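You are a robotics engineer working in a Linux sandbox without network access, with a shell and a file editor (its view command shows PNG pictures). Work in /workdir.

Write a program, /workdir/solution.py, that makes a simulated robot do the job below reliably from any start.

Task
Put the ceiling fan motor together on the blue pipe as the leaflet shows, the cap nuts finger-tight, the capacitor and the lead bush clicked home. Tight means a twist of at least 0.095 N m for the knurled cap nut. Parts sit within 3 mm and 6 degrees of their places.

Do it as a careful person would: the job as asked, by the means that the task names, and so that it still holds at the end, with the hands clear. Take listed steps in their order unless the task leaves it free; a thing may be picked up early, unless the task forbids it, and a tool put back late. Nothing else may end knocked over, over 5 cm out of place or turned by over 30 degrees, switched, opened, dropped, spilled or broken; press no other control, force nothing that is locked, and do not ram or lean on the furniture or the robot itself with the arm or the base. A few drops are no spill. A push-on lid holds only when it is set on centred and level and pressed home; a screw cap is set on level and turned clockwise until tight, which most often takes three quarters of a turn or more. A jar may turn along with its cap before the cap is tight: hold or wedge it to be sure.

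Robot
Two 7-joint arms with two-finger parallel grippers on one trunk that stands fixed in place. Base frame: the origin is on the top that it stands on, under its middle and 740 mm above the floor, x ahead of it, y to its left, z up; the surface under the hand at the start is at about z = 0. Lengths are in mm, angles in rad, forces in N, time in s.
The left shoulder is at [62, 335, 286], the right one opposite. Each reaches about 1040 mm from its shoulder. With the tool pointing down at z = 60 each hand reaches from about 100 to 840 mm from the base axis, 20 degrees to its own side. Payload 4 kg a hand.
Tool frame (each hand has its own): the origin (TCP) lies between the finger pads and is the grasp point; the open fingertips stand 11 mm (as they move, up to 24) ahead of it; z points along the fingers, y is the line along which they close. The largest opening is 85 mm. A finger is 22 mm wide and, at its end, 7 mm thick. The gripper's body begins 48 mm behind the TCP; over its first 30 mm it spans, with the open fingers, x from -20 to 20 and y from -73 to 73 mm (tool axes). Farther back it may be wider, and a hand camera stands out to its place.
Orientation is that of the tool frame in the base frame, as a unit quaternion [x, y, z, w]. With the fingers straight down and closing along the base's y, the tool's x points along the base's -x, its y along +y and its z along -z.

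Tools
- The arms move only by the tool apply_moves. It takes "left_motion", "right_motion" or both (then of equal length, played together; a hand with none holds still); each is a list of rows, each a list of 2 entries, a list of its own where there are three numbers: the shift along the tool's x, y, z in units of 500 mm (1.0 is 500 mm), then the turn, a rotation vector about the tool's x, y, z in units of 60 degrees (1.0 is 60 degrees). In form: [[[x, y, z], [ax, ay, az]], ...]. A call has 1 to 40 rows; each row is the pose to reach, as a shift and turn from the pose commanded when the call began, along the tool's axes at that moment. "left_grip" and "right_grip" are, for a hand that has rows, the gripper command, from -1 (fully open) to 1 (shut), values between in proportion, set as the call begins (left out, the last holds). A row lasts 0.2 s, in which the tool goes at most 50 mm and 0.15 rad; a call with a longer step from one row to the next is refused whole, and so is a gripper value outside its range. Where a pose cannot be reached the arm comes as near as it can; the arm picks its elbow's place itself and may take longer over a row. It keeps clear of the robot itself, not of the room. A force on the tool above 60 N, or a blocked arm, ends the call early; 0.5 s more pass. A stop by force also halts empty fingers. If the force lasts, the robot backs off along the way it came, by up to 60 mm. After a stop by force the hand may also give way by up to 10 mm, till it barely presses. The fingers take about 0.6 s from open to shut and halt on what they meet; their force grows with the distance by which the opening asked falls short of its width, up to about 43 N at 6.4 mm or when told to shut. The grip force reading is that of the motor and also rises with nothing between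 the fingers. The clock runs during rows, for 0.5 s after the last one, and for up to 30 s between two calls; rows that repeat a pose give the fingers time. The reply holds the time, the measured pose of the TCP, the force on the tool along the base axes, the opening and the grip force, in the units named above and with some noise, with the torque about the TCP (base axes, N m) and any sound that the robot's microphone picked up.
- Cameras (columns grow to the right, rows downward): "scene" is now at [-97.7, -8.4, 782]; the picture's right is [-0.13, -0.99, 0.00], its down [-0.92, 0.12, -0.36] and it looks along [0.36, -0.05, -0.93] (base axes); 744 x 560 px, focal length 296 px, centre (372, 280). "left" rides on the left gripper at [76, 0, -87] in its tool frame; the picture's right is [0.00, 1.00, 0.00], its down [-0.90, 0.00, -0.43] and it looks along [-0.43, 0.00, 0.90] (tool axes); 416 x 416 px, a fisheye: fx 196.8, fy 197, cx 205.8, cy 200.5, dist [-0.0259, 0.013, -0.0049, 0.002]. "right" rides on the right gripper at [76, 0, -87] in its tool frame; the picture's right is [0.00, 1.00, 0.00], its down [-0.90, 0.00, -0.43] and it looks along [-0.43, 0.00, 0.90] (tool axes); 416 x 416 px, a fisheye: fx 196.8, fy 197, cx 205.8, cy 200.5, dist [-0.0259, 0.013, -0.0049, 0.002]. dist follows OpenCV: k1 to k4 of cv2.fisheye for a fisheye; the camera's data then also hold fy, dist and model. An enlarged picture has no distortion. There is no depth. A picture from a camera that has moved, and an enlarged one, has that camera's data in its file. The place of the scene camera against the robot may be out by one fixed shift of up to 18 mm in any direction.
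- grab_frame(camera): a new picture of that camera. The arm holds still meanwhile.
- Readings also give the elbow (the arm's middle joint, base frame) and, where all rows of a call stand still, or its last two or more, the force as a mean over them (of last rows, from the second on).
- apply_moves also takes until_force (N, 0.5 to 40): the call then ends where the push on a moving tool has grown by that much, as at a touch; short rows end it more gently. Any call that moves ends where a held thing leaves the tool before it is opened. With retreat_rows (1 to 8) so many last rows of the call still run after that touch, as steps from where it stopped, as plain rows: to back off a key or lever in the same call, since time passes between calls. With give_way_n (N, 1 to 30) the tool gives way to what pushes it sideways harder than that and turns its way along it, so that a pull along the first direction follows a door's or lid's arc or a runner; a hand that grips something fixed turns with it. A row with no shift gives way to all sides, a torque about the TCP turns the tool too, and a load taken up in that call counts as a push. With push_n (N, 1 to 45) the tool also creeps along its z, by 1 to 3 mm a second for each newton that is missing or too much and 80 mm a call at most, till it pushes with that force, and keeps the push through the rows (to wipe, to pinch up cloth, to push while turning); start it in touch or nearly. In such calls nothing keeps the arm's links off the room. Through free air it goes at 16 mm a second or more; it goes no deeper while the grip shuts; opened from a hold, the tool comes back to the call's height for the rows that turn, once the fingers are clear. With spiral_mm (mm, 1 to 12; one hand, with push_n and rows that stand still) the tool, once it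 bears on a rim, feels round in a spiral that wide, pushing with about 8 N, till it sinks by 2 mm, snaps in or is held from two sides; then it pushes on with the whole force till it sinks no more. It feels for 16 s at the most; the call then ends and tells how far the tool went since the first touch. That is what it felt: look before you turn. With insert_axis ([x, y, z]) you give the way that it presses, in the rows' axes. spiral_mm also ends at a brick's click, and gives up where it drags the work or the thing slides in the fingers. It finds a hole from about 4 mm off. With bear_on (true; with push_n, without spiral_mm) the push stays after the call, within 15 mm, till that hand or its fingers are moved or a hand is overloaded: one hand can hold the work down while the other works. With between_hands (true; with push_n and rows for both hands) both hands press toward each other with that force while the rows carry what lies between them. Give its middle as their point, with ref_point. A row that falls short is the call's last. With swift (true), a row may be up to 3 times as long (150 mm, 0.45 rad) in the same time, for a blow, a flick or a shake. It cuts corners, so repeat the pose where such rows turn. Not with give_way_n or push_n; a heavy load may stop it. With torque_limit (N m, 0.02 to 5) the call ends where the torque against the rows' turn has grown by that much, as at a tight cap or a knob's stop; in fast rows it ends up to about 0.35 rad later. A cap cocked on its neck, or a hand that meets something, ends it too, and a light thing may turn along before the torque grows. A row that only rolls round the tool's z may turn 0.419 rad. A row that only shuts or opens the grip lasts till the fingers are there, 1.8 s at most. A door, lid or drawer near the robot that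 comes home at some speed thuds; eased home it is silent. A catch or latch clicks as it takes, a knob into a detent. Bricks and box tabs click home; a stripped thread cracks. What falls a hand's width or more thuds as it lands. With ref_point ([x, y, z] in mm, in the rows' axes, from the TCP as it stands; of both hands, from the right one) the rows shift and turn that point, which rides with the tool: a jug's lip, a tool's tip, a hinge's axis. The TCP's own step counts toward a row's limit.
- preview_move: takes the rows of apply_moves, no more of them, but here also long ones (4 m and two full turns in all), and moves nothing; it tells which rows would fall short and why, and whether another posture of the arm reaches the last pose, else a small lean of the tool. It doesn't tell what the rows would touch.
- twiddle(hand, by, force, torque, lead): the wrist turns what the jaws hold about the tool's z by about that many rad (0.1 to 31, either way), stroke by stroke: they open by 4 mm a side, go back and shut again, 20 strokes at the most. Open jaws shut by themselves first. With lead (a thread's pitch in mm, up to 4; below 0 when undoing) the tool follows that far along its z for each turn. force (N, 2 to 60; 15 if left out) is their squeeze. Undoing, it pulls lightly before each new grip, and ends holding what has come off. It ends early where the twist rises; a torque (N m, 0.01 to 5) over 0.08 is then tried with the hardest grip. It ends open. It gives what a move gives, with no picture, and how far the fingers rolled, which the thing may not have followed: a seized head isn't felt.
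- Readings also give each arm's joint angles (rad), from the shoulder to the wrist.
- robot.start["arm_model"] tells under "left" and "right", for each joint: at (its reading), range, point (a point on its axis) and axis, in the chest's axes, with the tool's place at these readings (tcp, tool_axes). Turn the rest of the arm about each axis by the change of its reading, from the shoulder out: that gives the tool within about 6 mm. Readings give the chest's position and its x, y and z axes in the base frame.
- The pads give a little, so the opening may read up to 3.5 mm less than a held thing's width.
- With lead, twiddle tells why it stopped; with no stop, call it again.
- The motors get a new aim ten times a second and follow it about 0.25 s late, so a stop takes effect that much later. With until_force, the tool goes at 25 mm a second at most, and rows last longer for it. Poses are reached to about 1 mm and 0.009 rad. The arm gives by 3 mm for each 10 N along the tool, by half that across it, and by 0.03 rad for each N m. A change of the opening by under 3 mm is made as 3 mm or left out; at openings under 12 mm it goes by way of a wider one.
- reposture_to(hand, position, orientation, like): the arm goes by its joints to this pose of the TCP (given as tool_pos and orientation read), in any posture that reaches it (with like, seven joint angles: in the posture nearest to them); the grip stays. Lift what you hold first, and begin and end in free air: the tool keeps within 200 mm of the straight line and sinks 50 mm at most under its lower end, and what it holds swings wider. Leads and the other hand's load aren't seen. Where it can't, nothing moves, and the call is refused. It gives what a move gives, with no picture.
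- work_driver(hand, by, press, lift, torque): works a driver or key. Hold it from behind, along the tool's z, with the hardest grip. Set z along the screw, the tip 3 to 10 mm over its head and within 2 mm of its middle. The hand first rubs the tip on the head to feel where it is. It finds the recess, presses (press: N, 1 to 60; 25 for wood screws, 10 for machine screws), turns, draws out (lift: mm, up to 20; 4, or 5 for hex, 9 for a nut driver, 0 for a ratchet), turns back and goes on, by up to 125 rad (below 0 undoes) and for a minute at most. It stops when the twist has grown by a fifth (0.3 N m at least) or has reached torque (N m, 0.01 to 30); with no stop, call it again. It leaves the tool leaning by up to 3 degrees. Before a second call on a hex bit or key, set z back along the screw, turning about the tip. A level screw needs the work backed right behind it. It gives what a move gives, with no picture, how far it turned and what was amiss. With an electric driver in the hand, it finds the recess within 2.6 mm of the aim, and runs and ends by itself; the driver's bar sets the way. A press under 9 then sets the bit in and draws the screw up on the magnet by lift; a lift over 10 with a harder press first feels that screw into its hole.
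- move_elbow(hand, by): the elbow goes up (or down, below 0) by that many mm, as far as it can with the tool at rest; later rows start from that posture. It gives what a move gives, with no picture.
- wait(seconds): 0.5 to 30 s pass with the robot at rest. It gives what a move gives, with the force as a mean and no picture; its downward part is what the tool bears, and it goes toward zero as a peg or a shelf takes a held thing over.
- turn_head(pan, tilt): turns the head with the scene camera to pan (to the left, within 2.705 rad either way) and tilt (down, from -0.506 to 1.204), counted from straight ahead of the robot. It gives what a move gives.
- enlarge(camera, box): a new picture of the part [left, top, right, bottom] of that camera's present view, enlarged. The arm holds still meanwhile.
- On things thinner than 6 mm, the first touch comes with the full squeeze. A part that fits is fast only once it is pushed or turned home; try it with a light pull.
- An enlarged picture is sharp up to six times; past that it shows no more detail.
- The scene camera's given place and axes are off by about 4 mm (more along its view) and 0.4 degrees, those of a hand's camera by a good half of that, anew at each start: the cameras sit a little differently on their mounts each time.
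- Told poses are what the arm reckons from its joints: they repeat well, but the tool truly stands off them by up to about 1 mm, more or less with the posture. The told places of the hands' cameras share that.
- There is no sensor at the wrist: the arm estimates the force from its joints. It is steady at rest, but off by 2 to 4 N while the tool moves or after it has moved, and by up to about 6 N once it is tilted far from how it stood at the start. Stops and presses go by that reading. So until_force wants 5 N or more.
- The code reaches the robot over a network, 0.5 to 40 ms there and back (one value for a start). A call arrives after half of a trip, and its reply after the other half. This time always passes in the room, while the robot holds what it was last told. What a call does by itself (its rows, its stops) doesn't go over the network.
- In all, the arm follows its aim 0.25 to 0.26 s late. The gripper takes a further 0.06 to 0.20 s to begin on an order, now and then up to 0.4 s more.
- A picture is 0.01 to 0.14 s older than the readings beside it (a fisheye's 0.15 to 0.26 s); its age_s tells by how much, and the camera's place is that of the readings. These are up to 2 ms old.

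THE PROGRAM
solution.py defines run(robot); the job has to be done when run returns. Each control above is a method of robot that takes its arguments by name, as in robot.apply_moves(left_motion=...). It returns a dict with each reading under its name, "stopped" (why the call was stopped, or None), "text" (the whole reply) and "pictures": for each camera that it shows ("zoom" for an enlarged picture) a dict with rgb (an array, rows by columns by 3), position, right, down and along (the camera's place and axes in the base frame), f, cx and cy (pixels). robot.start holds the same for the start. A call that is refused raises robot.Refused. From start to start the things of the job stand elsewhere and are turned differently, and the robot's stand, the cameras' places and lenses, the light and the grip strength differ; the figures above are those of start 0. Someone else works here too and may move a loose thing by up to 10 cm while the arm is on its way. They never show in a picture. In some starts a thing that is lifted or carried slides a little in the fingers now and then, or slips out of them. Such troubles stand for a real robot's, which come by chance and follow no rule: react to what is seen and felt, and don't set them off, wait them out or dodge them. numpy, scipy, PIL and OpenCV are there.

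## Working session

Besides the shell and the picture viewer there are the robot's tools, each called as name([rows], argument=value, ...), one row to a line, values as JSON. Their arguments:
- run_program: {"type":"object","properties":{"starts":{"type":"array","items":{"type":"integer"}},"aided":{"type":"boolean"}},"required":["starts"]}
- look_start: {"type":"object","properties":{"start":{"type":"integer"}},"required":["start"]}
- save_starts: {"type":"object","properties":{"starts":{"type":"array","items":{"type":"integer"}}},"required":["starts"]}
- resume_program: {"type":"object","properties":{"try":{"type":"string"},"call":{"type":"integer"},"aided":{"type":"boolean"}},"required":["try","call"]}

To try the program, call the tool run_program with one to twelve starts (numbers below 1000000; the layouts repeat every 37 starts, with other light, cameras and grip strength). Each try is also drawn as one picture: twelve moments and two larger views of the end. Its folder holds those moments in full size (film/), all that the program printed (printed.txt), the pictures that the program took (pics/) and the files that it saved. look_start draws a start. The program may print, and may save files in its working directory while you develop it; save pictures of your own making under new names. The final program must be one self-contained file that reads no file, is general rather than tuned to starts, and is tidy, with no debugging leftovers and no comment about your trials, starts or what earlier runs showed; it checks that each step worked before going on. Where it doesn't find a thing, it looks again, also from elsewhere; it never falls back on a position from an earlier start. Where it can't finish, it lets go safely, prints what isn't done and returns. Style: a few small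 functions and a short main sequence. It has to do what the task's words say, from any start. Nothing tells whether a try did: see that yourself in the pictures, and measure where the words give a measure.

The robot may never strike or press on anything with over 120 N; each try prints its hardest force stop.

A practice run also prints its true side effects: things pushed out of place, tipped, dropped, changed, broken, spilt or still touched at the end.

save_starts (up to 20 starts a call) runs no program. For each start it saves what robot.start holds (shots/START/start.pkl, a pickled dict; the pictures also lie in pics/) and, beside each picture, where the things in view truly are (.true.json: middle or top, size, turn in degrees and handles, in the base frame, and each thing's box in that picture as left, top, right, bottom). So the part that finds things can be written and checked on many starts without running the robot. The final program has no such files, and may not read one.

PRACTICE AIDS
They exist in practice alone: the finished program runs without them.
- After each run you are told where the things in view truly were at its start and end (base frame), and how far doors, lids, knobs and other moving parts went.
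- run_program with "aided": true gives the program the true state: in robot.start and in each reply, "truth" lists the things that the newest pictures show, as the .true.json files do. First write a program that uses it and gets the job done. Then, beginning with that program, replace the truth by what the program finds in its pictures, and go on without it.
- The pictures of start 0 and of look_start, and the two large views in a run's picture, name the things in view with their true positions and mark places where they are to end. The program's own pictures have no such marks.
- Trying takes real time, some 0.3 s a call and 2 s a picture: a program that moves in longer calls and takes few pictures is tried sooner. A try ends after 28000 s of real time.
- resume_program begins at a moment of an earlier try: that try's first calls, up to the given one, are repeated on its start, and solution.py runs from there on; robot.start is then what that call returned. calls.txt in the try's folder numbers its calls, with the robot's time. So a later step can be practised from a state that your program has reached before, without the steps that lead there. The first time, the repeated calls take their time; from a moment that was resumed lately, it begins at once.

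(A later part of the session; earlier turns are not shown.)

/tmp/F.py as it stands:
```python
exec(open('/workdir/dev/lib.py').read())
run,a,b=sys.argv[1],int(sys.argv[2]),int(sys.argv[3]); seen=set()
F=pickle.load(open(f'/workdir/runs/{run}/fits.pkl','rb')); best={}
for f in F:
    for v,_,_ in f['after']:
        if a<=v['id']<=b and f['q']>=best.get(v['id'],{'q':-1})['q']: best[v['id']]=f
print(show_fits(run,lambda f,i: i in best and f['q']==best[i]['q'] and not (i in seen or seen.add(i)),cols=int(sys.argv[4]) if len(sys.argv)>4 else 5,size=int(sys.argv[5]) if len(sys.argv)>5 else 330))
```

run_program(starts=[32,33,34,35,36,119,111,121,126,124,133,118], aided=false)

```text
start 32: the program ran to its end; ended at 1592 s after 565 calls; force stops 0; side effects: none; picture: runs/034_start32/film.png
truly, at the start (base frame, mm): black-sealed bearing middle [191.0, 59.0, 5.0], turned 127.0 degrees; rewound fan stator middle [192.0, -178.0, 59.0], turned 154.0 degrees; brass spacer middle [334.0, -186.0, 5.0], turned 109.0 degrees; blue-sealed bearing middle [264.0, -327.0, 6.0], turned -80.0 degrees; brown top cover middle [502.0, 444.0, 12.0], turned -162.0 degrees; red fibre washer middle [304.0, 388.0, 17.0], turned -118.0 degrees; red fibre washer middle [285.0, 353.0, 17.0], turned -118.0 degrees; red fibre washer middle [266.0, 317.0, 17.0], turned -118.0 degrees; red fibre washer middle [247.0, 282.0, 17.0], turned -118.0 degrees; capacitor clip middle [278.0, -12.0, 8.0], turned -71.0 degrees; knurled cap nut middle [479.0, 198.0, 8.0], turned -123.0 degrees; knurled cap nut middle [150.0, 245.0, 8.0], turned -93.0 degrees; knurled cap nut middle [243.0, 159.0, 8.0], turned -95.0 degrees; knurled cap nut middle [379.0, -26.0, 8.0], turned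 51.0 degrees; white running capacitor middle [478.0, -217.0, 14.0], turned -114.0 degrees; black lead bush middle [458.0, -22.0, 7.0], turned 137.0 degrees
truly, at the end (base frame, mm): black-sealed bearing middle [385.0, 95.0, 49.0], turned 113.0 degrees; rewound fan stator middle [385.0, 96.0, 104.0], turned -117.0 degrees; brass spacer middle [385.0, 96.0, 86.0], turned 135.0 degrees; blue-sealed bearing middle [385.0, 96.0, 96.0], turned -35.0 degrees; brown top cover middle [385.0, 95.0, 95.0], turned 180.0 degrees; red fibre washer middle [438.0, 149.0, 88.0], turned -135.0 degrees; red fibre washer middle [331.0, 42.0, 88.0], turned -136.0 degrees; red fibre washer middle [332.0, 149.0, 88.0], turned 134.0 degrees; red fibre washer middle [438.0, 42.0, 88.0], turned -45.0 degrees; capacitor clip middle [385.0, 76.0, 119.0], turned -89.0 degrees; knurled cap nut middle [332.0, 149.0, 97.0], turned 162.0 degrees; knurled cap nut middle [331.0, 42.0, 97.0], turned 152.0 degrees; knurled cap nut middle [438.0, 42.0, 97.0], turned -176.0 degrees; knurled cap nut middle [439.0, 149.0, 97.0], turned 10.0 degrees; white running capacitor middle [385.0, 63.0, 139.0], turned 57.0 degrees; black lead bush middle [385.0, 96.0, 160.0], turned 92.0 degrees
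nut: it is not there as expected

start 33: the program ran to its end; ended at 114 s after 52 calls; force stops 0; side effects: none; picture: runs/034_start33/film.png
truly, at the start (base frame, mm): black-sealed bearing middle [475.0, -30.0, 5.0], turned -111.0 degrees; rewound fan stator middle [297.0, -271.0, 59.0], turned -166.0 degrees; brass spacer middle [232.0, -64.0, 5.0], turned -71.0 degrees; blue-sealed bearing middle [467.0, -146.0, 6.0], turned -161.0 degrees; brown top cover middle [407.0, 254.0, 12.0], turned -76.0 degrees; red fibre washer middle [149.0, 272.0, 17.0], turned -72.0 degrees; red fibre washer middle [162.0, 234.0, 17.0], turned -72.0 degrees; red fibre washer middle [175.0, 196.0, 17.0], turned -72.0 degrees; red fibre washer middle [187.0, 158.0, 17.0], turned -72.0 degrees; capacitor clip middle [150.0, -262.0, 8.0], turned -30.0 degrees; knurled cap nut middle [201.0, 43.0, 8.0], turned 104.0 degrees; knurled cap nut middle [490.0, 382.0, 8.0], turned 177.0 degrees; knurled cap nut middle [240.0, 126.0, 8.0], turned 30.0 degrees; white running capacitor middle [261.0, -156.0, 14.0], turned 57.0 degrees; black lead bush middle [466.0, 116.0, 7.0], turned 95.0 degrees; stator rest middle [375.0, -155.0, 13.0], turned -90.0 degrees
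truly, at the end (base frame, mm): black-sealed bearing middle [475.0, -30.0, 5.0], turned -111.0 degrees; rewound fan stator middle [297.0, -271.0, 59.0], turned -166.0 degrees; brass spacer middle [232.0, -64.0, 5.0], turned -71.0 degrees; blue-sealed bearing middle [467.0, -146.0, 6.0], turned -161.0 degrees; brown top cover middle [407.0, 254.0, 12.0], turned -76.0 degrees; red fibre washer middle [149.0, 272.0, 17.0], turned -72.0 degrees; red fibre washer middle [162.0, 234.0, 17.0], turned -72.0 degrees; red fibre washer middle [175.0, 196.0, 17.0], turned -72.0 degrees; red fibre washer middle [187.0, 158.0, 17.0], turned -72.0 degrees; capacitor clip middle [150.0, -262.0, 8.0], turned -30.0 degrees; knurled cap nut middle [201.0, 43.0, 8.0], turned 104.0 degrees; knurled cap nut middle [490.0, 382.0, 8.0], turned 177.0 degrees; knurled cap nut middle [240.0, 126.0, 8.0], turned 30.0 degrees; white running capacitor middle [261.0, -156.0, 14.0], turned 57.0 degrees; black lead bush middle [466.0, 116.0, 7.0], turned 95.0 degrees
Looking again, since the housing does not look as it should
Stopped, since the housing does not look as it should. Not fitted: black bearing, stator, spacer, blue bearing, cover, washer, washer, washer, washer, nut, nut, nut, nut, clip, capacitor, bush

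start 34: the program ran to its end; ended at 1637 s after 604 calls; force stops 0; side effects: none; picture: runs/034_start34/film.png
truly, at the start (base frame, mm): black-sealed bearing middle [482.0, -27.0, 5.0], turned 31.0 degrees; rewound fan stator middle [288.0, -323.0, 59.0], turned 74.0 degrees; brass spacer middle [189.0, 24.0, 5.0], turned -170.0 degrees; blue-sealed bearing middle [332.0, -431.0, 6.0], turned 125.0 degrees; brown top cover middle [416.0, 210.0, 12.0], turned -96.0 degrees; red fibre washer middle [257.0, 253.0, 17.0], turned -84.0 degrees; red fibre washer middle [261.0, 213.0, 17.0], turned -84.0 degrees; red fibre washer middle [265.0, 173.0, 17.0], turned -84.0 degrees; red fibre washer middle [269.0, 133.0, 17.0], turned -84.0 degrees; capacitor clip middle [445.0, -238.0, 8.0], turned 88.0 degrees; knurled cap nut middle [180.0, 171.0, 8.0], turned -110.0 degrees; knurled cap nut middle [307.0, 381.0, 8.0], turned -129.0 degrees; knurled cap nut middle [112.0, 224.0, 8.0], turned -1.0 degrees; knurled cap nut middle [203.0, -15.0, 8.0], turned 146.0 degrees; white running capacitor middle [410.0, -328.0, 14.0], turned 152.0 degrees; black lead bush middle [135.0, 56.0, 7.0], turned -66.0 degrees
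truly, at the end (base frame, mm): black-sealed bearing middle [334.0, -4.0, 49.0], turned 47.0 degrees; rewound fan stator middle [334.0, -4.0, 104.0], turned 88.0 degrees; brass spacer middle [334.0, -4.0, 86.0], turned 148.0 degrees; blue-sealed bearing middle [334.0, -4.0, 96.0], turned -157.0 degrees; brown top cover middle [334.0, -4.0, 95.0], turned -91.0 degrees; red fibre washer middle [281.0, -57.0, 88.0], turned -137.0 degrees; red fibre washer middle [387.0, -58.0, 88.0], turned -46.0 degrees; red fibre washer middle [388.0, 49.0, 88.0], turned -136.0 degrees; red fibre washer middle [281.0, 50.0, 88.0], turned -47.0 degrees; capacitor clip middle [334.0, -23.0, 119.0], turned -91.0 degrees; knurled cap nut middle [387.0, -58.0, 97.0], turned -122.0 degrees; knurled cap nut middle [281.0, 50.0, 97.0], turned 158.0 degrees; knurled cap nut middle [388.0, 48.0, 97.0], turned -31.0 degrees; knurled cap nut middle [280.0, -57.0, 97.0], turned 56.0 degrees; white running capacitor middle [334.0, -37.0, 140.0], turned 179.0 degrees; black lead bush middle [334.0, -4.0, 160.0], turned -68.0 degrees
nut: the fingers did not get it

start 35: the program ran to its end; ended at 1882 s after 698 calls; force stops 0; side effects: none; picture: runs/034_start35/film.png
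truly, at the start (base frame, mm): black-sealed bearing middle [232.0, 102.0, 5.0], turned -151.0 degrees; rewound fan stator middle [313.0, -174.0, 64.0], turned -83.0 degrees; brass spacer middle [508.0, -244.0, 5.0], turned -30.0 degrees; blue-sealed bearing middle [294.0, -390.0, 6.0], turned -140.0 degrees; brown top cover middle [415.0, 257.0, 12.0], turned -14.0 degrees; red fibre washer middle [180.0, 333.0, 17.0], turned -55.0 degrees; red fibre washer middle [203.0, 301.0, 17.0], turned -55.0 degrees; red fibre washer middle [226.0, 268.0, 17.0], turned -55.0 degrees; red fibre washer middle [249.0, 235.0, 17.0], turned -55.0 degrees; capacitor clip middle [471.0, -41.0, 8.0], turned -44.0 degrees; knurled cap nut middle [251.0, 175.0, 8.0], turned 149.0 degrees; knurled cap nut middle [235.0, 397.0, 8.0], turned 109.0 degrees; knurled cap nut middle [220.0, -138.0, 8.0], turned 14.0 degrees; white running capacitor middle [276.0, -279.0, 14.0], turned -99.0 degrees; black lead bush middle [92.0, -127.0, 7.0], turned 80.0 degrees; stator rest middle [377.0, -174.0, 13.0], turned -114.0 degrees
truly, at the end (base frame, mm): black-sealed bearing middle [336.0, 46.0, 49.0], turned 165.0 degrees; rewound fan stator middle [336.0, 46.0, 104.0], turned -24.0 degrees; brass spacer middle [336.0, 46.0, 86.0], turned 28.0 degrees; brown top cover middle [336.0, 46.0, 95.0], turned 90.0 degrees; red fibre washer middle [390.0, 99.0, 88.0], turned -111.0 degrees; red fibre washer middle [283.0, -7.0, 88.0], turned -147.0 degrees; red fibre washer middle [282.0, 99.0, 88.0], turned -44.0 degrees; red fibre washer middle [390.0, -7.0, 88.0], turned -22.0 degrees; capacitor clip middle [336.0, 27.0, 119.0], turned -91.0 degrees; knurled cap nut middle [283.0, 99.0,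 97.0], turned 31.0 degrees; knurled cap nut middle [390.0, -8.0, 97.0], turned -169.0 degrees; knurled cap nut middle [389.0, 99.0, 97.0], turned 99.0 degrees; knurled cap nut middle [283.0, -8.0, 97.0], turned 99.0 degrees; white running capacitor middle [336.0, 13.0, 139.0], turned -67.0 degrees; black lead bush middle [336.0, 46.0, 160.0], turned 69.0 degrees
housing: stopped (right hand): the held thing left the tool; the commanded pose is now the measured one
capacitor: stopped (right hand): the held thing left the tool; the commanded pose is now the measured one

start 36: the program ran to its end; ended at 2098 s after 806 calls; force stops 0; side effects: none; picture: runs/034_start36/film.png
truly, at the start (base frame, mm): black-sealed bearing middle [349.0, -322.0, 5.0], turned -125.0 degrees; rewound fan stator middle [519.0, -325.0, 59.0], turned 16.0 degrees; brass spacer middle [334.0, -139.0, 5.0], turned -14.0 degrees; blue-sealed bearing middle [289.0, -28.0, 6.0], turned 43.0 degrees; brown top cover middle [456.0, 416.0, 12.0], turned 92.0 degrees; red fibre washer middle [253.0, 351.0, 17.0], turned -84.0 degrees; red fibre washer middle [257.0, 311.0, 17.0], turned -84.0 degrees; red fibre washer middle [261.0, 272.0, 17.0], turned -84.0 degrees; red fibre washer middle [265.0, 232.0, 17.0], turned -84.0 degrees; capacitor clip middle [588.0, -179.0, 8.0], turned 168.0 degrees; knurled cap nut middle [134.0, 243.0, 8.0], turned -171.0 degrees; knurled cap nut middle [324.0, 205.0, 8.0], turned -97.0 degrees; knurled cap nut middle [252.0, -109.0, 8.0], turned 54.0 degrees; white running capacitor middle [221.0, 8.0, 14.0], turned -82.0 degrees; black lead bush middle [447.0, -227.0, 7.0], turned -84.0 degrees; studded rotor housing middle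 [385.0, 95.0, 68.0], turned -90.0 degrees
truly, at the end (base frame, mm): black-sealed bearing middle [385.0, 95.0, 49.0], turned -102.0 degrees; rewound fan stator middle [385.0, 95.0, 104.0], turned 123.0 degrees; brass spacer middle [385.0, 95.0, 86.0], turned 3.0 degrees; blue-sealed bearing middle [385.0, 95.0, 96.0], turned 30.0 degrees; brown top cover middle [384.0, 95.0, 95.0], turned 1.0 degrees; red fibre washer middle [437.0, 149.0, 88.0], turned -133.0 degrees; red fibre washer middle [332.0, 40.0, 88.0], turned -135.0 degrees; red fibre washer middle [331.0, 147.0, 88.0], turned 115.0 degrees; red fibre washer middle [439.0, 42.0, 88.0], turned 130.0 degrees; capacitor clip middle [384.0, 76.0, 119.0], turned -91.0 degrees; knurled cap nut middle [437.0, 149.0, 97.0], turned -157.0 degrees; knurled cap nut middle [330.0, 147.0, 97.0], turned -108.0 degrees; knurled cap nut middle [332.0, 40.0, 97.0], turned 106.0 degrees; knurled cap nut middle [439.0, 42.0, 97.0], turned -62.0 degrees; white running capacitor middle [385.0, 62.0, 138.0], turned -169.0 degrees; black lead bush middle [385.0, 95.0, 160.0], turned 7.0 degrees
housing: it slipped out over its place
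nut: the thread did not take
nut: the thread did not take
nut: the thread did not take
nut: stopped (left hand): the held thing left the tool; the commanded pose is now the measured one

start 119: the program ran to its end; ended at 1742 s after 628 calls; force stops 0; side effects: none; picture: runs/034_start119/film.png
truly, at the start (base frame, mm): black-sealed bearing middle [246.0, -275.0, 5.0], turned 90.0 degrees; rewound fan stator middle [250.0, -110.0, 59.0], turned -131.0 degrees; brass spacer middle [299.0, -96.0, 5.0], turned -47.0 degrees; blue-sealed bearing middle [247.0, 17.0, 6.0], turned 58.0 degrees; brown top cover middle [421.0, 328.0, 12.0], turned 3.0 degrees; red fibre washer middle [228.0, 312.0, 17.0], turned -90.0 degrees; red fibre washer middle [228.0, 272.0, 17.0], turned -90.0 degrees; red fibre washer middle [228.0, 232.0, 17.0], turned -90.0 degrees; red fibre washer middle [228.0, 192.0, 17.0], turned -90.0 degrees; capacitor clip middle [468.0, -332.0, 8.0], turned 151.0 degrees; knurled cap nut middle [439.0, 466.0, 8.0], turned -163.0 degrees; knurled cap nut middle [162.0, 46.0, 8.0], turned -33.0 degrees; knurled cap nut middle [382.0, 196.0, 8.0], turned 90.0 degrees; knurled cap nut middle [449.0, 88.0, 8.0], turned -146.0 degrees; white running capacitor middle [394.0, -244.0, 14.0], turned -133.0 degrees; black lead bush middle [302.0, -299.0, 7.0], turned -90.0 degrees
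truly, at the end (base frame, mm): black-sealed bearing middle [334.0, 95.0, 49.0], turned 90.0 degrees; rewound fan stator middle [334.0, 95.0, 104.0], turned -57.0 degrees; brass spacer middle [334.0, 95.0, 86.0], turned -49.0 degrees; blue-sealed bearing middle [334.0, 95.0, 96.0], turned 102.0 degrees; brown top cover middle [334.0, 95.0, 95.0], turned -1.0 degrees; red fibre washer middle [388.0, 146.0, 88.0], turned -136.0 degrees; red fibre washer middle [280.0, 42.0, 88.0], turned -135.0 degrees; red fibre washer middle [387.0, 40.0, 88.0], turned -47.0 degrees; red fibre washer middle [281.0, 149.0, 88.0], turned -45.0 degrees; capacitor clip middle [335.0, 75.0, 119.0], turned -89.0 degrees; knurled cap nut middle [280.0, 41.0, 97.0], turned 12.0 degrees; knurled cap nut middle [282.0, 148.0, 97.0], turned -144.0 degrees; knurled cap nut middle [389.0, 147.0, 97.0], turned 58.0 degrees; knurled cap nut middle [387.0, 40.0, 97.0], turned -27.0 degrees; white running capacitor middle [335.0, 61.0, 138.0], turned 57.0 degrees; black lead bush middle [334.0, 95.0, 160.0], turned -112.0 degrees

start 111: the program ran to its end; ended at 1889 s after 689 calls; force stops 0; side effects: none; picture: runs/034_start111/film.png
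truly, at the start (base frame, mm): black-sealed bearing middle [115.0, -56.0, 5.0], turned -92.0 degrees; rewound fan stator middle [302.0, -177.0, 62.0], turned -136.0 degrees; brass spacer middle [323.0, -408.0, 5.0], turned 39.0 degrees; blue-sealed bearing middle [323.0, -303.0, 6.0], turned 82.0 degrees; brown top cover middle [396.0, 237.0, 12.0], turned -87.0 degrees; red fibre washer middle [189.0, 195.0, 17.0], turned -111.0 degrees; red fibre washer middle [175.0, 157.0, 17.0], turned -111.0 degrees; red fibre washer middle [161.0, 120.0, 17.0], turned -111.0 degrees; red fibre washer middle [146.0, 83.0, 17.0], turned -111.0 degrees; capacitor clip middle [221.0, -54.0, 8.0], turned 3.0 degrees; knurled cap nut middle [148.0, 417.0, 8.0], turned -70.0 degrees; knurled cap nut middle [207.0, 24.0, 8.0], turned 130.0 degrees; knurled cap nut middle [210.0, -107.0, 8.0], turned 166.0 degrees; white running capacitor middle [439.0, -163.0, 14.0], turned 95.0 degrees; black lead bush middle [444.0, -212.0, 7.0], turned -7.0 degrees; studded rotor housing middle [335.0, -5.0, 68.0], turned -90.0 degrees
truly, at the end (base frame, mm): black-sealed bearing middle [334.0, -4.0, 49.0], turned -151.0 degrees; rewound fan stator middle [334.0, -4.0, 104.0], turned -94.0 degrees; brass spacer middle [335.0, -4.0, 86.0], turned 7.0 degrees; blue-sealed bearing middle [334.0, -4.0, 96.0], turned 85.0 degrees; brown top cover middle [334.0, -4.0, 95.0], turned -91.0 degrees; red fibre washer middle [386.0, -58.0, 88.0], turned -45.0 degrees; red fibre washer middle [280.0, -57.0, 88.0], turned -134.0 degrees; red fibre washer middle [389.0, 48.0, 88.0], turned -136.0 degrees; red fibre washer middle [281.0, 50.0, 88.0], turned 135.0 degrees; capacitor clip middle [335.0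, -23.0, 119.0], turned -89.0 degrees; knurled cap nut middle [388.0, 48.0, 97.0], turned -104.0 degrees; knurled cap nut middle [387.0, -59.0, 97.0], turned 95.0 degrees; knurled cap nut middle [280.0, -57.0, 97.0], turned 79.0 degrees; white running capacitor middle [335.0, -38.0, 138.0], turned 104.0 degrees; black lead bush middle [334.0, -4.0, 160.0], turned 67.0 degrees
black bearing: the fingers did not get it

start 121: the program ran to its end; ended at 1875 s after 702 calls; force stops 0; side effects: none; picture: runs/034_start121/film.png
truly, at the start (base frame, mm): black-sealed bearing middle [120.0, 2.0, 5.0], turned -15.0 degrees; rewound fan stator middle [311.0, -213.0, 59.0], turned -29.0 degrees; brass spacer middle [450.0, -42.0, 5.0], turned 77.0 degrees; brown top cover middle [506.0, 428.0, 12.0], turned 98.0 degrees; red fibre washer middle [324.0, 296.0, 17.0], turned -94.0 degrees; red fibre washer middle [321.0, 256.0, 17.0], turned -94.0 degrees; capacitor clip middle [559.0, -275.0, 8.0], turned -100.0 degrees; knurled cap nut middle [316.0, 348.0, 8.0], turned 98.0 degrees; knurled cap nut middle [280.0, 33.0, 8.0], turned -135.0 degrees; knurled cap nut middle [494.0, 154.0, 8.0], turned -25.0 degrees; knurled cap nut middle [274.0, 114.0, 8.0], turned 150.0 degrees; white running capacitor middle [507.0, -170.0, 14.0], turned 114.0 degrees; black lead bush middle [141.0, -112.0, 7.0], turned -151.0 degrees; studded rotor housing middle [385.0, 95.0, 68.0], turned -90.0 degrees; stator rest middle [371.0, -129.0, 13.0], turned -88.0 degrees; washer rest middle [320.0, 236.0, 8.0], turned -94.0 degrees
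truly, at the end (base frame, mm): black-sealed bearing middle [385.0, 94.0, 49.0], turned 0.0 degrees; rewound fan stator middle [385.0, 94.0, 104.0], turned 64.0 degrees; brown top cover middle [385.0, 94.0, 95.0], turned 90.0 degrees; red fibre washer middle [439.0, 148.0, 88.0], turned -57.0 degrees; red fibre washer middle [331.0, 148.0, 88.0], turned -46.0 degrees; capacitor clip middle [385.0, 75.0, 119.0], turned -92.0 degrees; knurled cap nut middle [438.0, 147.0, 97.0], turned 45.0 degrees; knurled cap nut middle [332.0, 148.0, 97.0], turned -68.0 degrees; white running capacitor middle [384.0, 61.0, 139.0], turned -63.0 degrees; black lead bush middle [385.0, 94.0, 160.0], turned -159.0 degrees
housing: it slipped out
washer: the fingers did not get it

start 126: the program ran to its end; ended at 1837 s after 674 calls; force stops 0; side effects: none; picture: runs/034_start126/film.png
truly, at the start (base frame, mm): black-sealed bearing middle [388.0, 139.0, 5.0], turned 119.0 degrees; rewound fan stator middle [387.0, -129.0, 60.0], turned -24.0 degrees; brass spacer middle [526.0, -257.0, 5.0], turned 28.0 degrees; blue-sealed bearing middle [244.0, -74.0, 6.0], turned 8.0 degrees; brown top cover middle [395.0, 265.0, 12.0], turned -90.0 degrees; red fibre washer middle [225.0, 310.0, 17.0], turned -103.0 degrees; red fibre washer middle [216.0, 271.0, 17.0], turned -103.0 degrees; red fibre washer middle [208.0, 232.0, 17.0], turned -103.0 degrees; red fibre washer middle [199.0, 193.0, 17.0], turned -103.0 degrees; capacitor clip middle [521.0, -360.0, 8.0], turned 148.0 degrees; knurled cap nut middle [264.0, 451.0, 8.0], turned -83.0 degrees; knurled cap nut middle [502.0, 246.0, 8.0], turned 8.0 degrees; knurled cap nut middle [197.0, 39.0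, 8.0], turned -124.0 degrees; white running capacitor middle [326.0, -307.0, 14.0], turned 177.0 degrees; black lead bush middle [196.0, 76.0, 7.0], turned 20.0 degrees; studded rotor housing middle [335.0, 45.0, 68.0], turned -90.0 degrees
truly, at the end (base frame, mm): black-sealed bearing middle [335.0, 44.0, 49.0], turned 103.0 degrees; rewound fan stator middle [335.0, 44.0, 104.0], turned 35.0 degrees; brass spacer middle [335.0, 44.0, 86.0], turned 87.0 degrees; blue-sealed bearing middle [335.0, 44.0, 96.0], turned 26.0 degrees; brown top cover middle [335.0, 44.0, 95.0], turned -91.0 degrees; red fibre washer middle [281.0, -9.0, 88.0], turned -134.0 degrees; red fibre washer middle [389.0, 96.0, 88.0], turned -137.0 degrees; red fibre washer middle [283.0, 98.0, 88.0], turned 133.0 degrees; red fibre washer middle [387.0, -11.0, 88.0], turned 128.0 degrees; capacitor clip middle [335.0, 25.0, 119.0], turned -90.0 degrees; knurled cap nut middle [389.0, 96.0, 97.0], turned 137.0 degrees; knurled cap nut middle [280.0, -9.0, 97.0], turned 22.0 degrees; knurled cap nut middle [282.0, 98.0, 97.0], turned -124.0 degrees; knurled cap nut middle [387.0, -11.0, 97.0], turned -26.0 degrees; white running capacitor middle [334.0, 11.0, 138.0], turned 176.0 degrees; black lead bush middle [335.0, 44.0, 160.0], turned -12.0 degrees
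nut: the fingers did not get it

start 124: the program ran to its end; ended at 1361 s after 634 calls; force stops 0; side effects: none; picture: runs/034_start124/film.png
truly, at the start (base frame, mm): black-sealed bearing middle [227.0, -29.0, 5.0], turned -156.0 degrees; rewound fan stator middle [186.0, -146.0, 59.0], turned -147.0 degrees; brass spacer middle [356.0, -182.0, 5.0], turned 20.0 degrees; blue-sealed bearing middle [156.0, 18.0, 6.0], turned -3.0 degrees; brown top cover middle [342.0, 289.0, 12.0], turned -95.0 degrees; red fibre washer middle [172.0, 407.0, 17.0], turned -80.0 degrees; red fibre washer middle [179.0, 368.0, 17.0], turned -80.0 degrees; red fibre washer middle [187.0, 328.0, 17.0], turned -80.0 degrees; red fibre washer middle [194.0, 289.0, 17.0], turned -80.0 degrees; capacitor clip middle [474.0, -242.0, 8.0], turned -167.0 degrees; knurled cap nut middle [112.0, 390.0, 8.0], turned 34.0 degrees; knurled cap nut middle [333.0, 455.0, 8.0], turned -168.0 degrees; knurled cap nut middle [183.0, 87.0, 8.0], turned 49.0 degrees; white running capacitor middle [248.0, -270.0, 14.0], turned -164.0 degrees; black lead bush middle [51.0, -249.0, 7.0], turned -120.0 degrees; studded rotor housing middle [285.0, 95.0, 68.0], turned -90.0 degrees
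truly, at the end (base frame, mm): black-sealed bearing middle [284.0, 96.0, 49.0], turned -157.0 degrees; rewound fan stator middle [284.0, 96.0, 104.0], turned -162.0 degrees; brass spacer middle [284.0, 96.0, 86.0], turned 30.0 degrees; blue-sealed bearing middle [284.0, 96.0, 96.0], turned 59.0 degrees; brown top cover middle [285.0, 97.0, 95.0], turned -180.0 degrees; red fibre washer middle [231.0, 43.0, 89.0], turned -159.0 degrees; red fibre washer middle [230.0, 150.0, 89.0], turned -165.0 degrees; red fibre washer middle [158.0, 325.0, 10.0], turned -98.0 degrees; red fibre washer middle [338.0, 44.0, 89.0], turned -44.0 degrees; capacitor clip middle [474.0, -242.0, 8.0], turned -167.0 degrees; knurled cap nut middle [112.0, 390.0, 8.0], turned 34.0 degrees; knurled cap nut middle [333.0, 455.0, 8.0], turned -168.0 degrees; knurled cap nut middle [-50.0, 382.0, 8.0], turned -101.0 degrees; white running capacitor middle [248.0, -270.0, 14.0], turned -164.0 degrees; black lead bush middle [51.0, -249.0, 7.0], turned -120.0 degrees
washer: the fingers did not get it
washer: it is not to be seen in its place
washer: it slipped out over its place
washer: it is not to be seen in its place
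washer: the fingers did not get it
washer: it is not to be seen in its place
washer: the fingers did not get it
Stopped, since no washer was found where it can be taken. Not fitted: washer, nut, nut, nut, nut, clip, capacitor, bush

start 133: the program ran to its end; ended at 1424 s after 660 calls; force stops 0; side effects: none; picture: runs/034_start133/film.png
truly, at the start (base frame, mm): rewound fan stator middle [169.0, -153.0, 60.0], turned -93.0 degrees; brass spacer middle [396.0, 122.0, 5.0], turned 164.0 degrees; blue-sealed bearing middle [364.0, -49.0, 6.0], turned 146.0 degrees; brown top cover middle [363.0, 362.0, 12.0], turned 105.0 degrees; red fibre washer middle [173.0, 380.0, 17.0], turned -78.0 degrees; red fibre washer middle [181.0, 341.0, 17.0], turned -78.0 degrees; red fibre washer middle [189.0, 302.0, 17.0], turned -78.0 degrees; red fibre washer middle [197.0, 263.0, 17.0], turned -78.0 degrees; capacitor clip middle [424.0, -165.0, 8.0], turned 23.0 degrees; knurled cap nut middle [106.0, 57.0, 8.0], turned -159.0 degrees; knurled cap nut middle [102.0, 259.0, 8.0], turned -152.0 degrees; white running capacitor middle [288.0, -234.0, 14.0], turned -125.0 degrees; black lead bush middle [72.0, -254.0, 7.0], turned 106.0 degrees; studded rotor housing middle [285.0, 45.0, 68.0], turned -90.0 degrees; motor leaflet middle [579.0, 45.0, 133.0], turned -90.0 degrees; stator rest middle [325.0, -155.0, 13.0], turned -90.0 degrees
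truly, at the end (base frame, mm): rewound fan stator middle [287.0, 43.0, 104.0], turned 177.0 degrees; brass spacer middle [287.0, 43.0, 86.0], turned 120.0 degrees; blue-sealed bearing middle [287.0, 43.0, 96.0], turned 131.0 degrees; brown top cover middle [287.0, 43.0, 95.0], turned 0.0 degrees; red fibre washer middle [234.0, -10.0, 89.0], turned 106.0 degrees; red fibre washer middle [164.0, 337.0, 10.0], turned -47.0 degrees; red fibre washer middle [234.0, 97.0, 89.0], turned -45.0 degrees; capacitor clip middle [424.0, -165.0, 8.0], turned 23.0 degrees; knurled cap nut middle [106.0, 57.0, 8.0], turned -159.0 degrees; knurled cap nut middle [102.0, 259.0, 8.0], turned -152.0 degrees; white running capacitor middle [288.0, -234.0, 14.0], turned -125.0 degrees; black lead bush middle [72.0, -254.0, 7.0], turned 106.0 degrees
washer: the arm cannot get there
washer: the arm cannot get there
washer: the arm cannot get there
washer: the arm cannot get there
washer: the fingers did not get it
washer: it is not there as expected
washer: it is not there as expected
Stopped, since no washer was found where it can be taken. Not fitted: washer, nut, nut, nut, nut, clip, capacitor, bush

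start 118: the program ran to its end; ended at 1606 s after 565 calls; force stops 0; side effects: none; picture: runs/034_start118/film.png
truly, at the start (base frame, mm): black-sealed bearing middle [499.0, -5.0, 5.0], turned -71.0 degrees; rewound fan stator middle [300.0, -204.0, 59.0], turned -160.0 degrees; brass spacer middle [430.0, -234.0, 5.0], turned -94.0 degrees; blue-sealed bearing middle [436.0, -371.0, 6.0], turned -2.0 degrees; brown top cover middle [470.0, 342.0, 12.0], turned -6.0 degrees; red fibre washer middle [284.0, 409.0, 17.0], turned -105.0 degrees; red fibre washer middle [274.0, 371.0, 17.0], turned -105.0 degrees; red fibre washer middle [264.0, 332.0, 17.0], turned -105.0 degrees; red fibre washer middle [253.0, 293.0, 17.0], turned -105.0 degrees; capacitor clip middle [600.0, -222.0, 8.0], turned -149.0 degrees; knurled cap nut middle [285.0, 79.0, 8.0], turned -130.0 degrees; knurled cap nut middle [159.0, 353.0, 8.0], turned 148.0 degrees; knurled cap nut middle [261.0, -36.0, 8.0], turned 54.0 degrees; white running capacitor middle [522.0, -193.0, 14.0], turned 87.0 degrees; black lead bush middle [71.0, 196.0, 7.0], turned -85.0 degrees; studded rotor housing middle [385.0, 95.0, 68.0], turned -90.0 degrees
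truly, at the end (base frame, mm): black-sealed bearing middle [385.0, 96.0, 49.0], turned -72.0 degrees; rewound fan stator middle [385.0, 96.0, 104.0], turned -70.0 degrees; brass spacer middle [385.0, 96.0, 86.0], turned -97.0 degrees; blue-sealed bearing middle [385.0, 96.0, 96.0], turned 60.0 degrees; brown top cover middle [386.0, 96.0, 95.0], turned 1.0 degrees; red fibre washer middle [438.0, 150.0, 88.0], turned -135.0 degrees; red fibre washer middle [333.0, 42.0, 88.0], turned -134.0 degrees; red fibre washer middle [331.0, 149.0, 88.0], turned 135.0 degrees; red fibre washer middle [440.0, 43.0, 88.0], turned -43.0 degrees; capacitor clip middle [385.0, 77.0, 119.0], turned -91.0 degrees; knurled cap nut middle [333.0, 42.0, 97.0], turned 141.0 degrees; knurled cap nut middle [438.0, 150.0, 97.0], turned 176.0 degrees; knurled cap nut middle [331.0, 149.0, 97.0], turned 151.0 degrees; knurled cap nut middle [439.0, 43.0, 97.0], turned -166.0 degrees; white running capacitor middle [385.0, 63.0, 138.0], turned 70.0 degrees; black lead bush middle [385.0, 96.0, 160.0], turned -15.0 degrees
```

```bash
cd /workdir; /tmp/L 034_start33 0 60 200; python3 /tmp/F.py 034_start33 0 60 4 450
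```

```text
1 . wait  
3 . wait  
5 . repos l  [329.9 329.8 340.3] F [-1.2 -0.5 -0.5] gap 85.1  
6 . repos l  [550.3 329.9 620.4] F [0.7 0.5 2.6] gap 85.1  
7 . repos r  [ 330.6 -329.6  339.8] F [-1.6  1.1 -2.1] gap 85.1  
8 . repos r  [ 549.9 -330.4  620.6] F [-2.4  1.1 -3.2] gap 85.1  
16 set_site [312.9 37.4 0.0 | tilt 0.0 yaw -90.0]
17 fit prepare q 0.86 x 6.27 0.11 -9.55 [319.2 37.5 28.4 | tilt 0.0 yaw -90.0] 
17 calibrate left
18 . repos l  [329.9 329.9 340.1] F [-0.3  0.9 -0.4] gap 85.1  
19 . repos l  [312.7  37.2 214.6] F [-0.7  0.1 -0.3] gap 85.1  
21 . repos l  [318.1 107.1 200. ] F [ 0.6 -0.6 -0.6] gap 85.1  
23 . apply l  [317.9 107.  214. ] F [-0.9  0.8 -2.4] gap 85.1  
24 . repos l  [312.7  37.4 135.1] F [-0.3  0.3 -1. ] gap 85.1  
26 . apply l  [312.5  37.9 214.3] F [-1.1  1.1 -0.5] gap 85.1  
27 . repos l  [312.9  37.9 215.3] F [-1.   0.1  0.7] gap 85.1  
28 fit calibrate q 0.09 x 0.95 0.65 -0.77 0.001 -0.001 -6.45 -1.82 [306.5 35.6 38.0 | tilt 0.0 yaw -90.0] 
28 TROUBLE Looking again, since the housing does not look as it should
29 . repos l  [330.2 329.7 340.4] F [-0.5  1.3  0. ] gap 85.1  
30 . repos l  [549.7 330.2 620.6] F [1.3 0.8 2.3] gap 85.1  
38 set_site [312.9 37.4 0.0 | tilt 0.0 yaw -90.0]
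39 fit prepare q 0.85 x 6.25 0.10 -9.53 [319.2 37.5 28.5 | tilt 0.0 yaw -90.0] 
39 calibrate left
40 . repos l  [329.5 329.9 340. ] F [-0.8  0.  -0.4] gap 85.1  
41 . repos l  [312.8  37.1 215.1] F [ 0.3  1.1 -1. ] gap 85.1  
43 . repos l  [318.4 107.2 200.4] F [-0.4 -0.3 -1.7] gap 85.1  
45 . apply l  [318.4 107.4 213.5] F [-1.   1.8 -1.2] gap 85.1  
46 . repos l  [313.4  37.8 134.8] F [-1.1  0.7 -0.9] gap 85.1  
48 . apply l  [312.7  37.8 214.4] F [-0.9  0.6 -0.9] gap 85.1  
49 . repos l  [313.1  37.8 214.6] F [-0.8  1.1 -1.2] gap 85.1  
50 fit calibrate q 0.08 x 0.83 0.51 -0.55 0.001 -0.001 -6.94 -0.94 [306.0 36.5 38.0 | tilt 0.0 yaw -90.0] 
50 TROUBLE Stopped, since the housing does not look as it should. Not fitted: black bearing, stator, spacer, blue bearing, cover, washer, washer, washer, washer, nut, nut, nut, nut, clip, capacitor, b
51 . repos l  [330.5 330.  340. ] F [ 0.   0.2 -1.2] gap 85.1  
52 . repos l  [549.6 330.1 620.7] F [-0.5 -0.9  1.4] gap 85.1  
52 END
10
```

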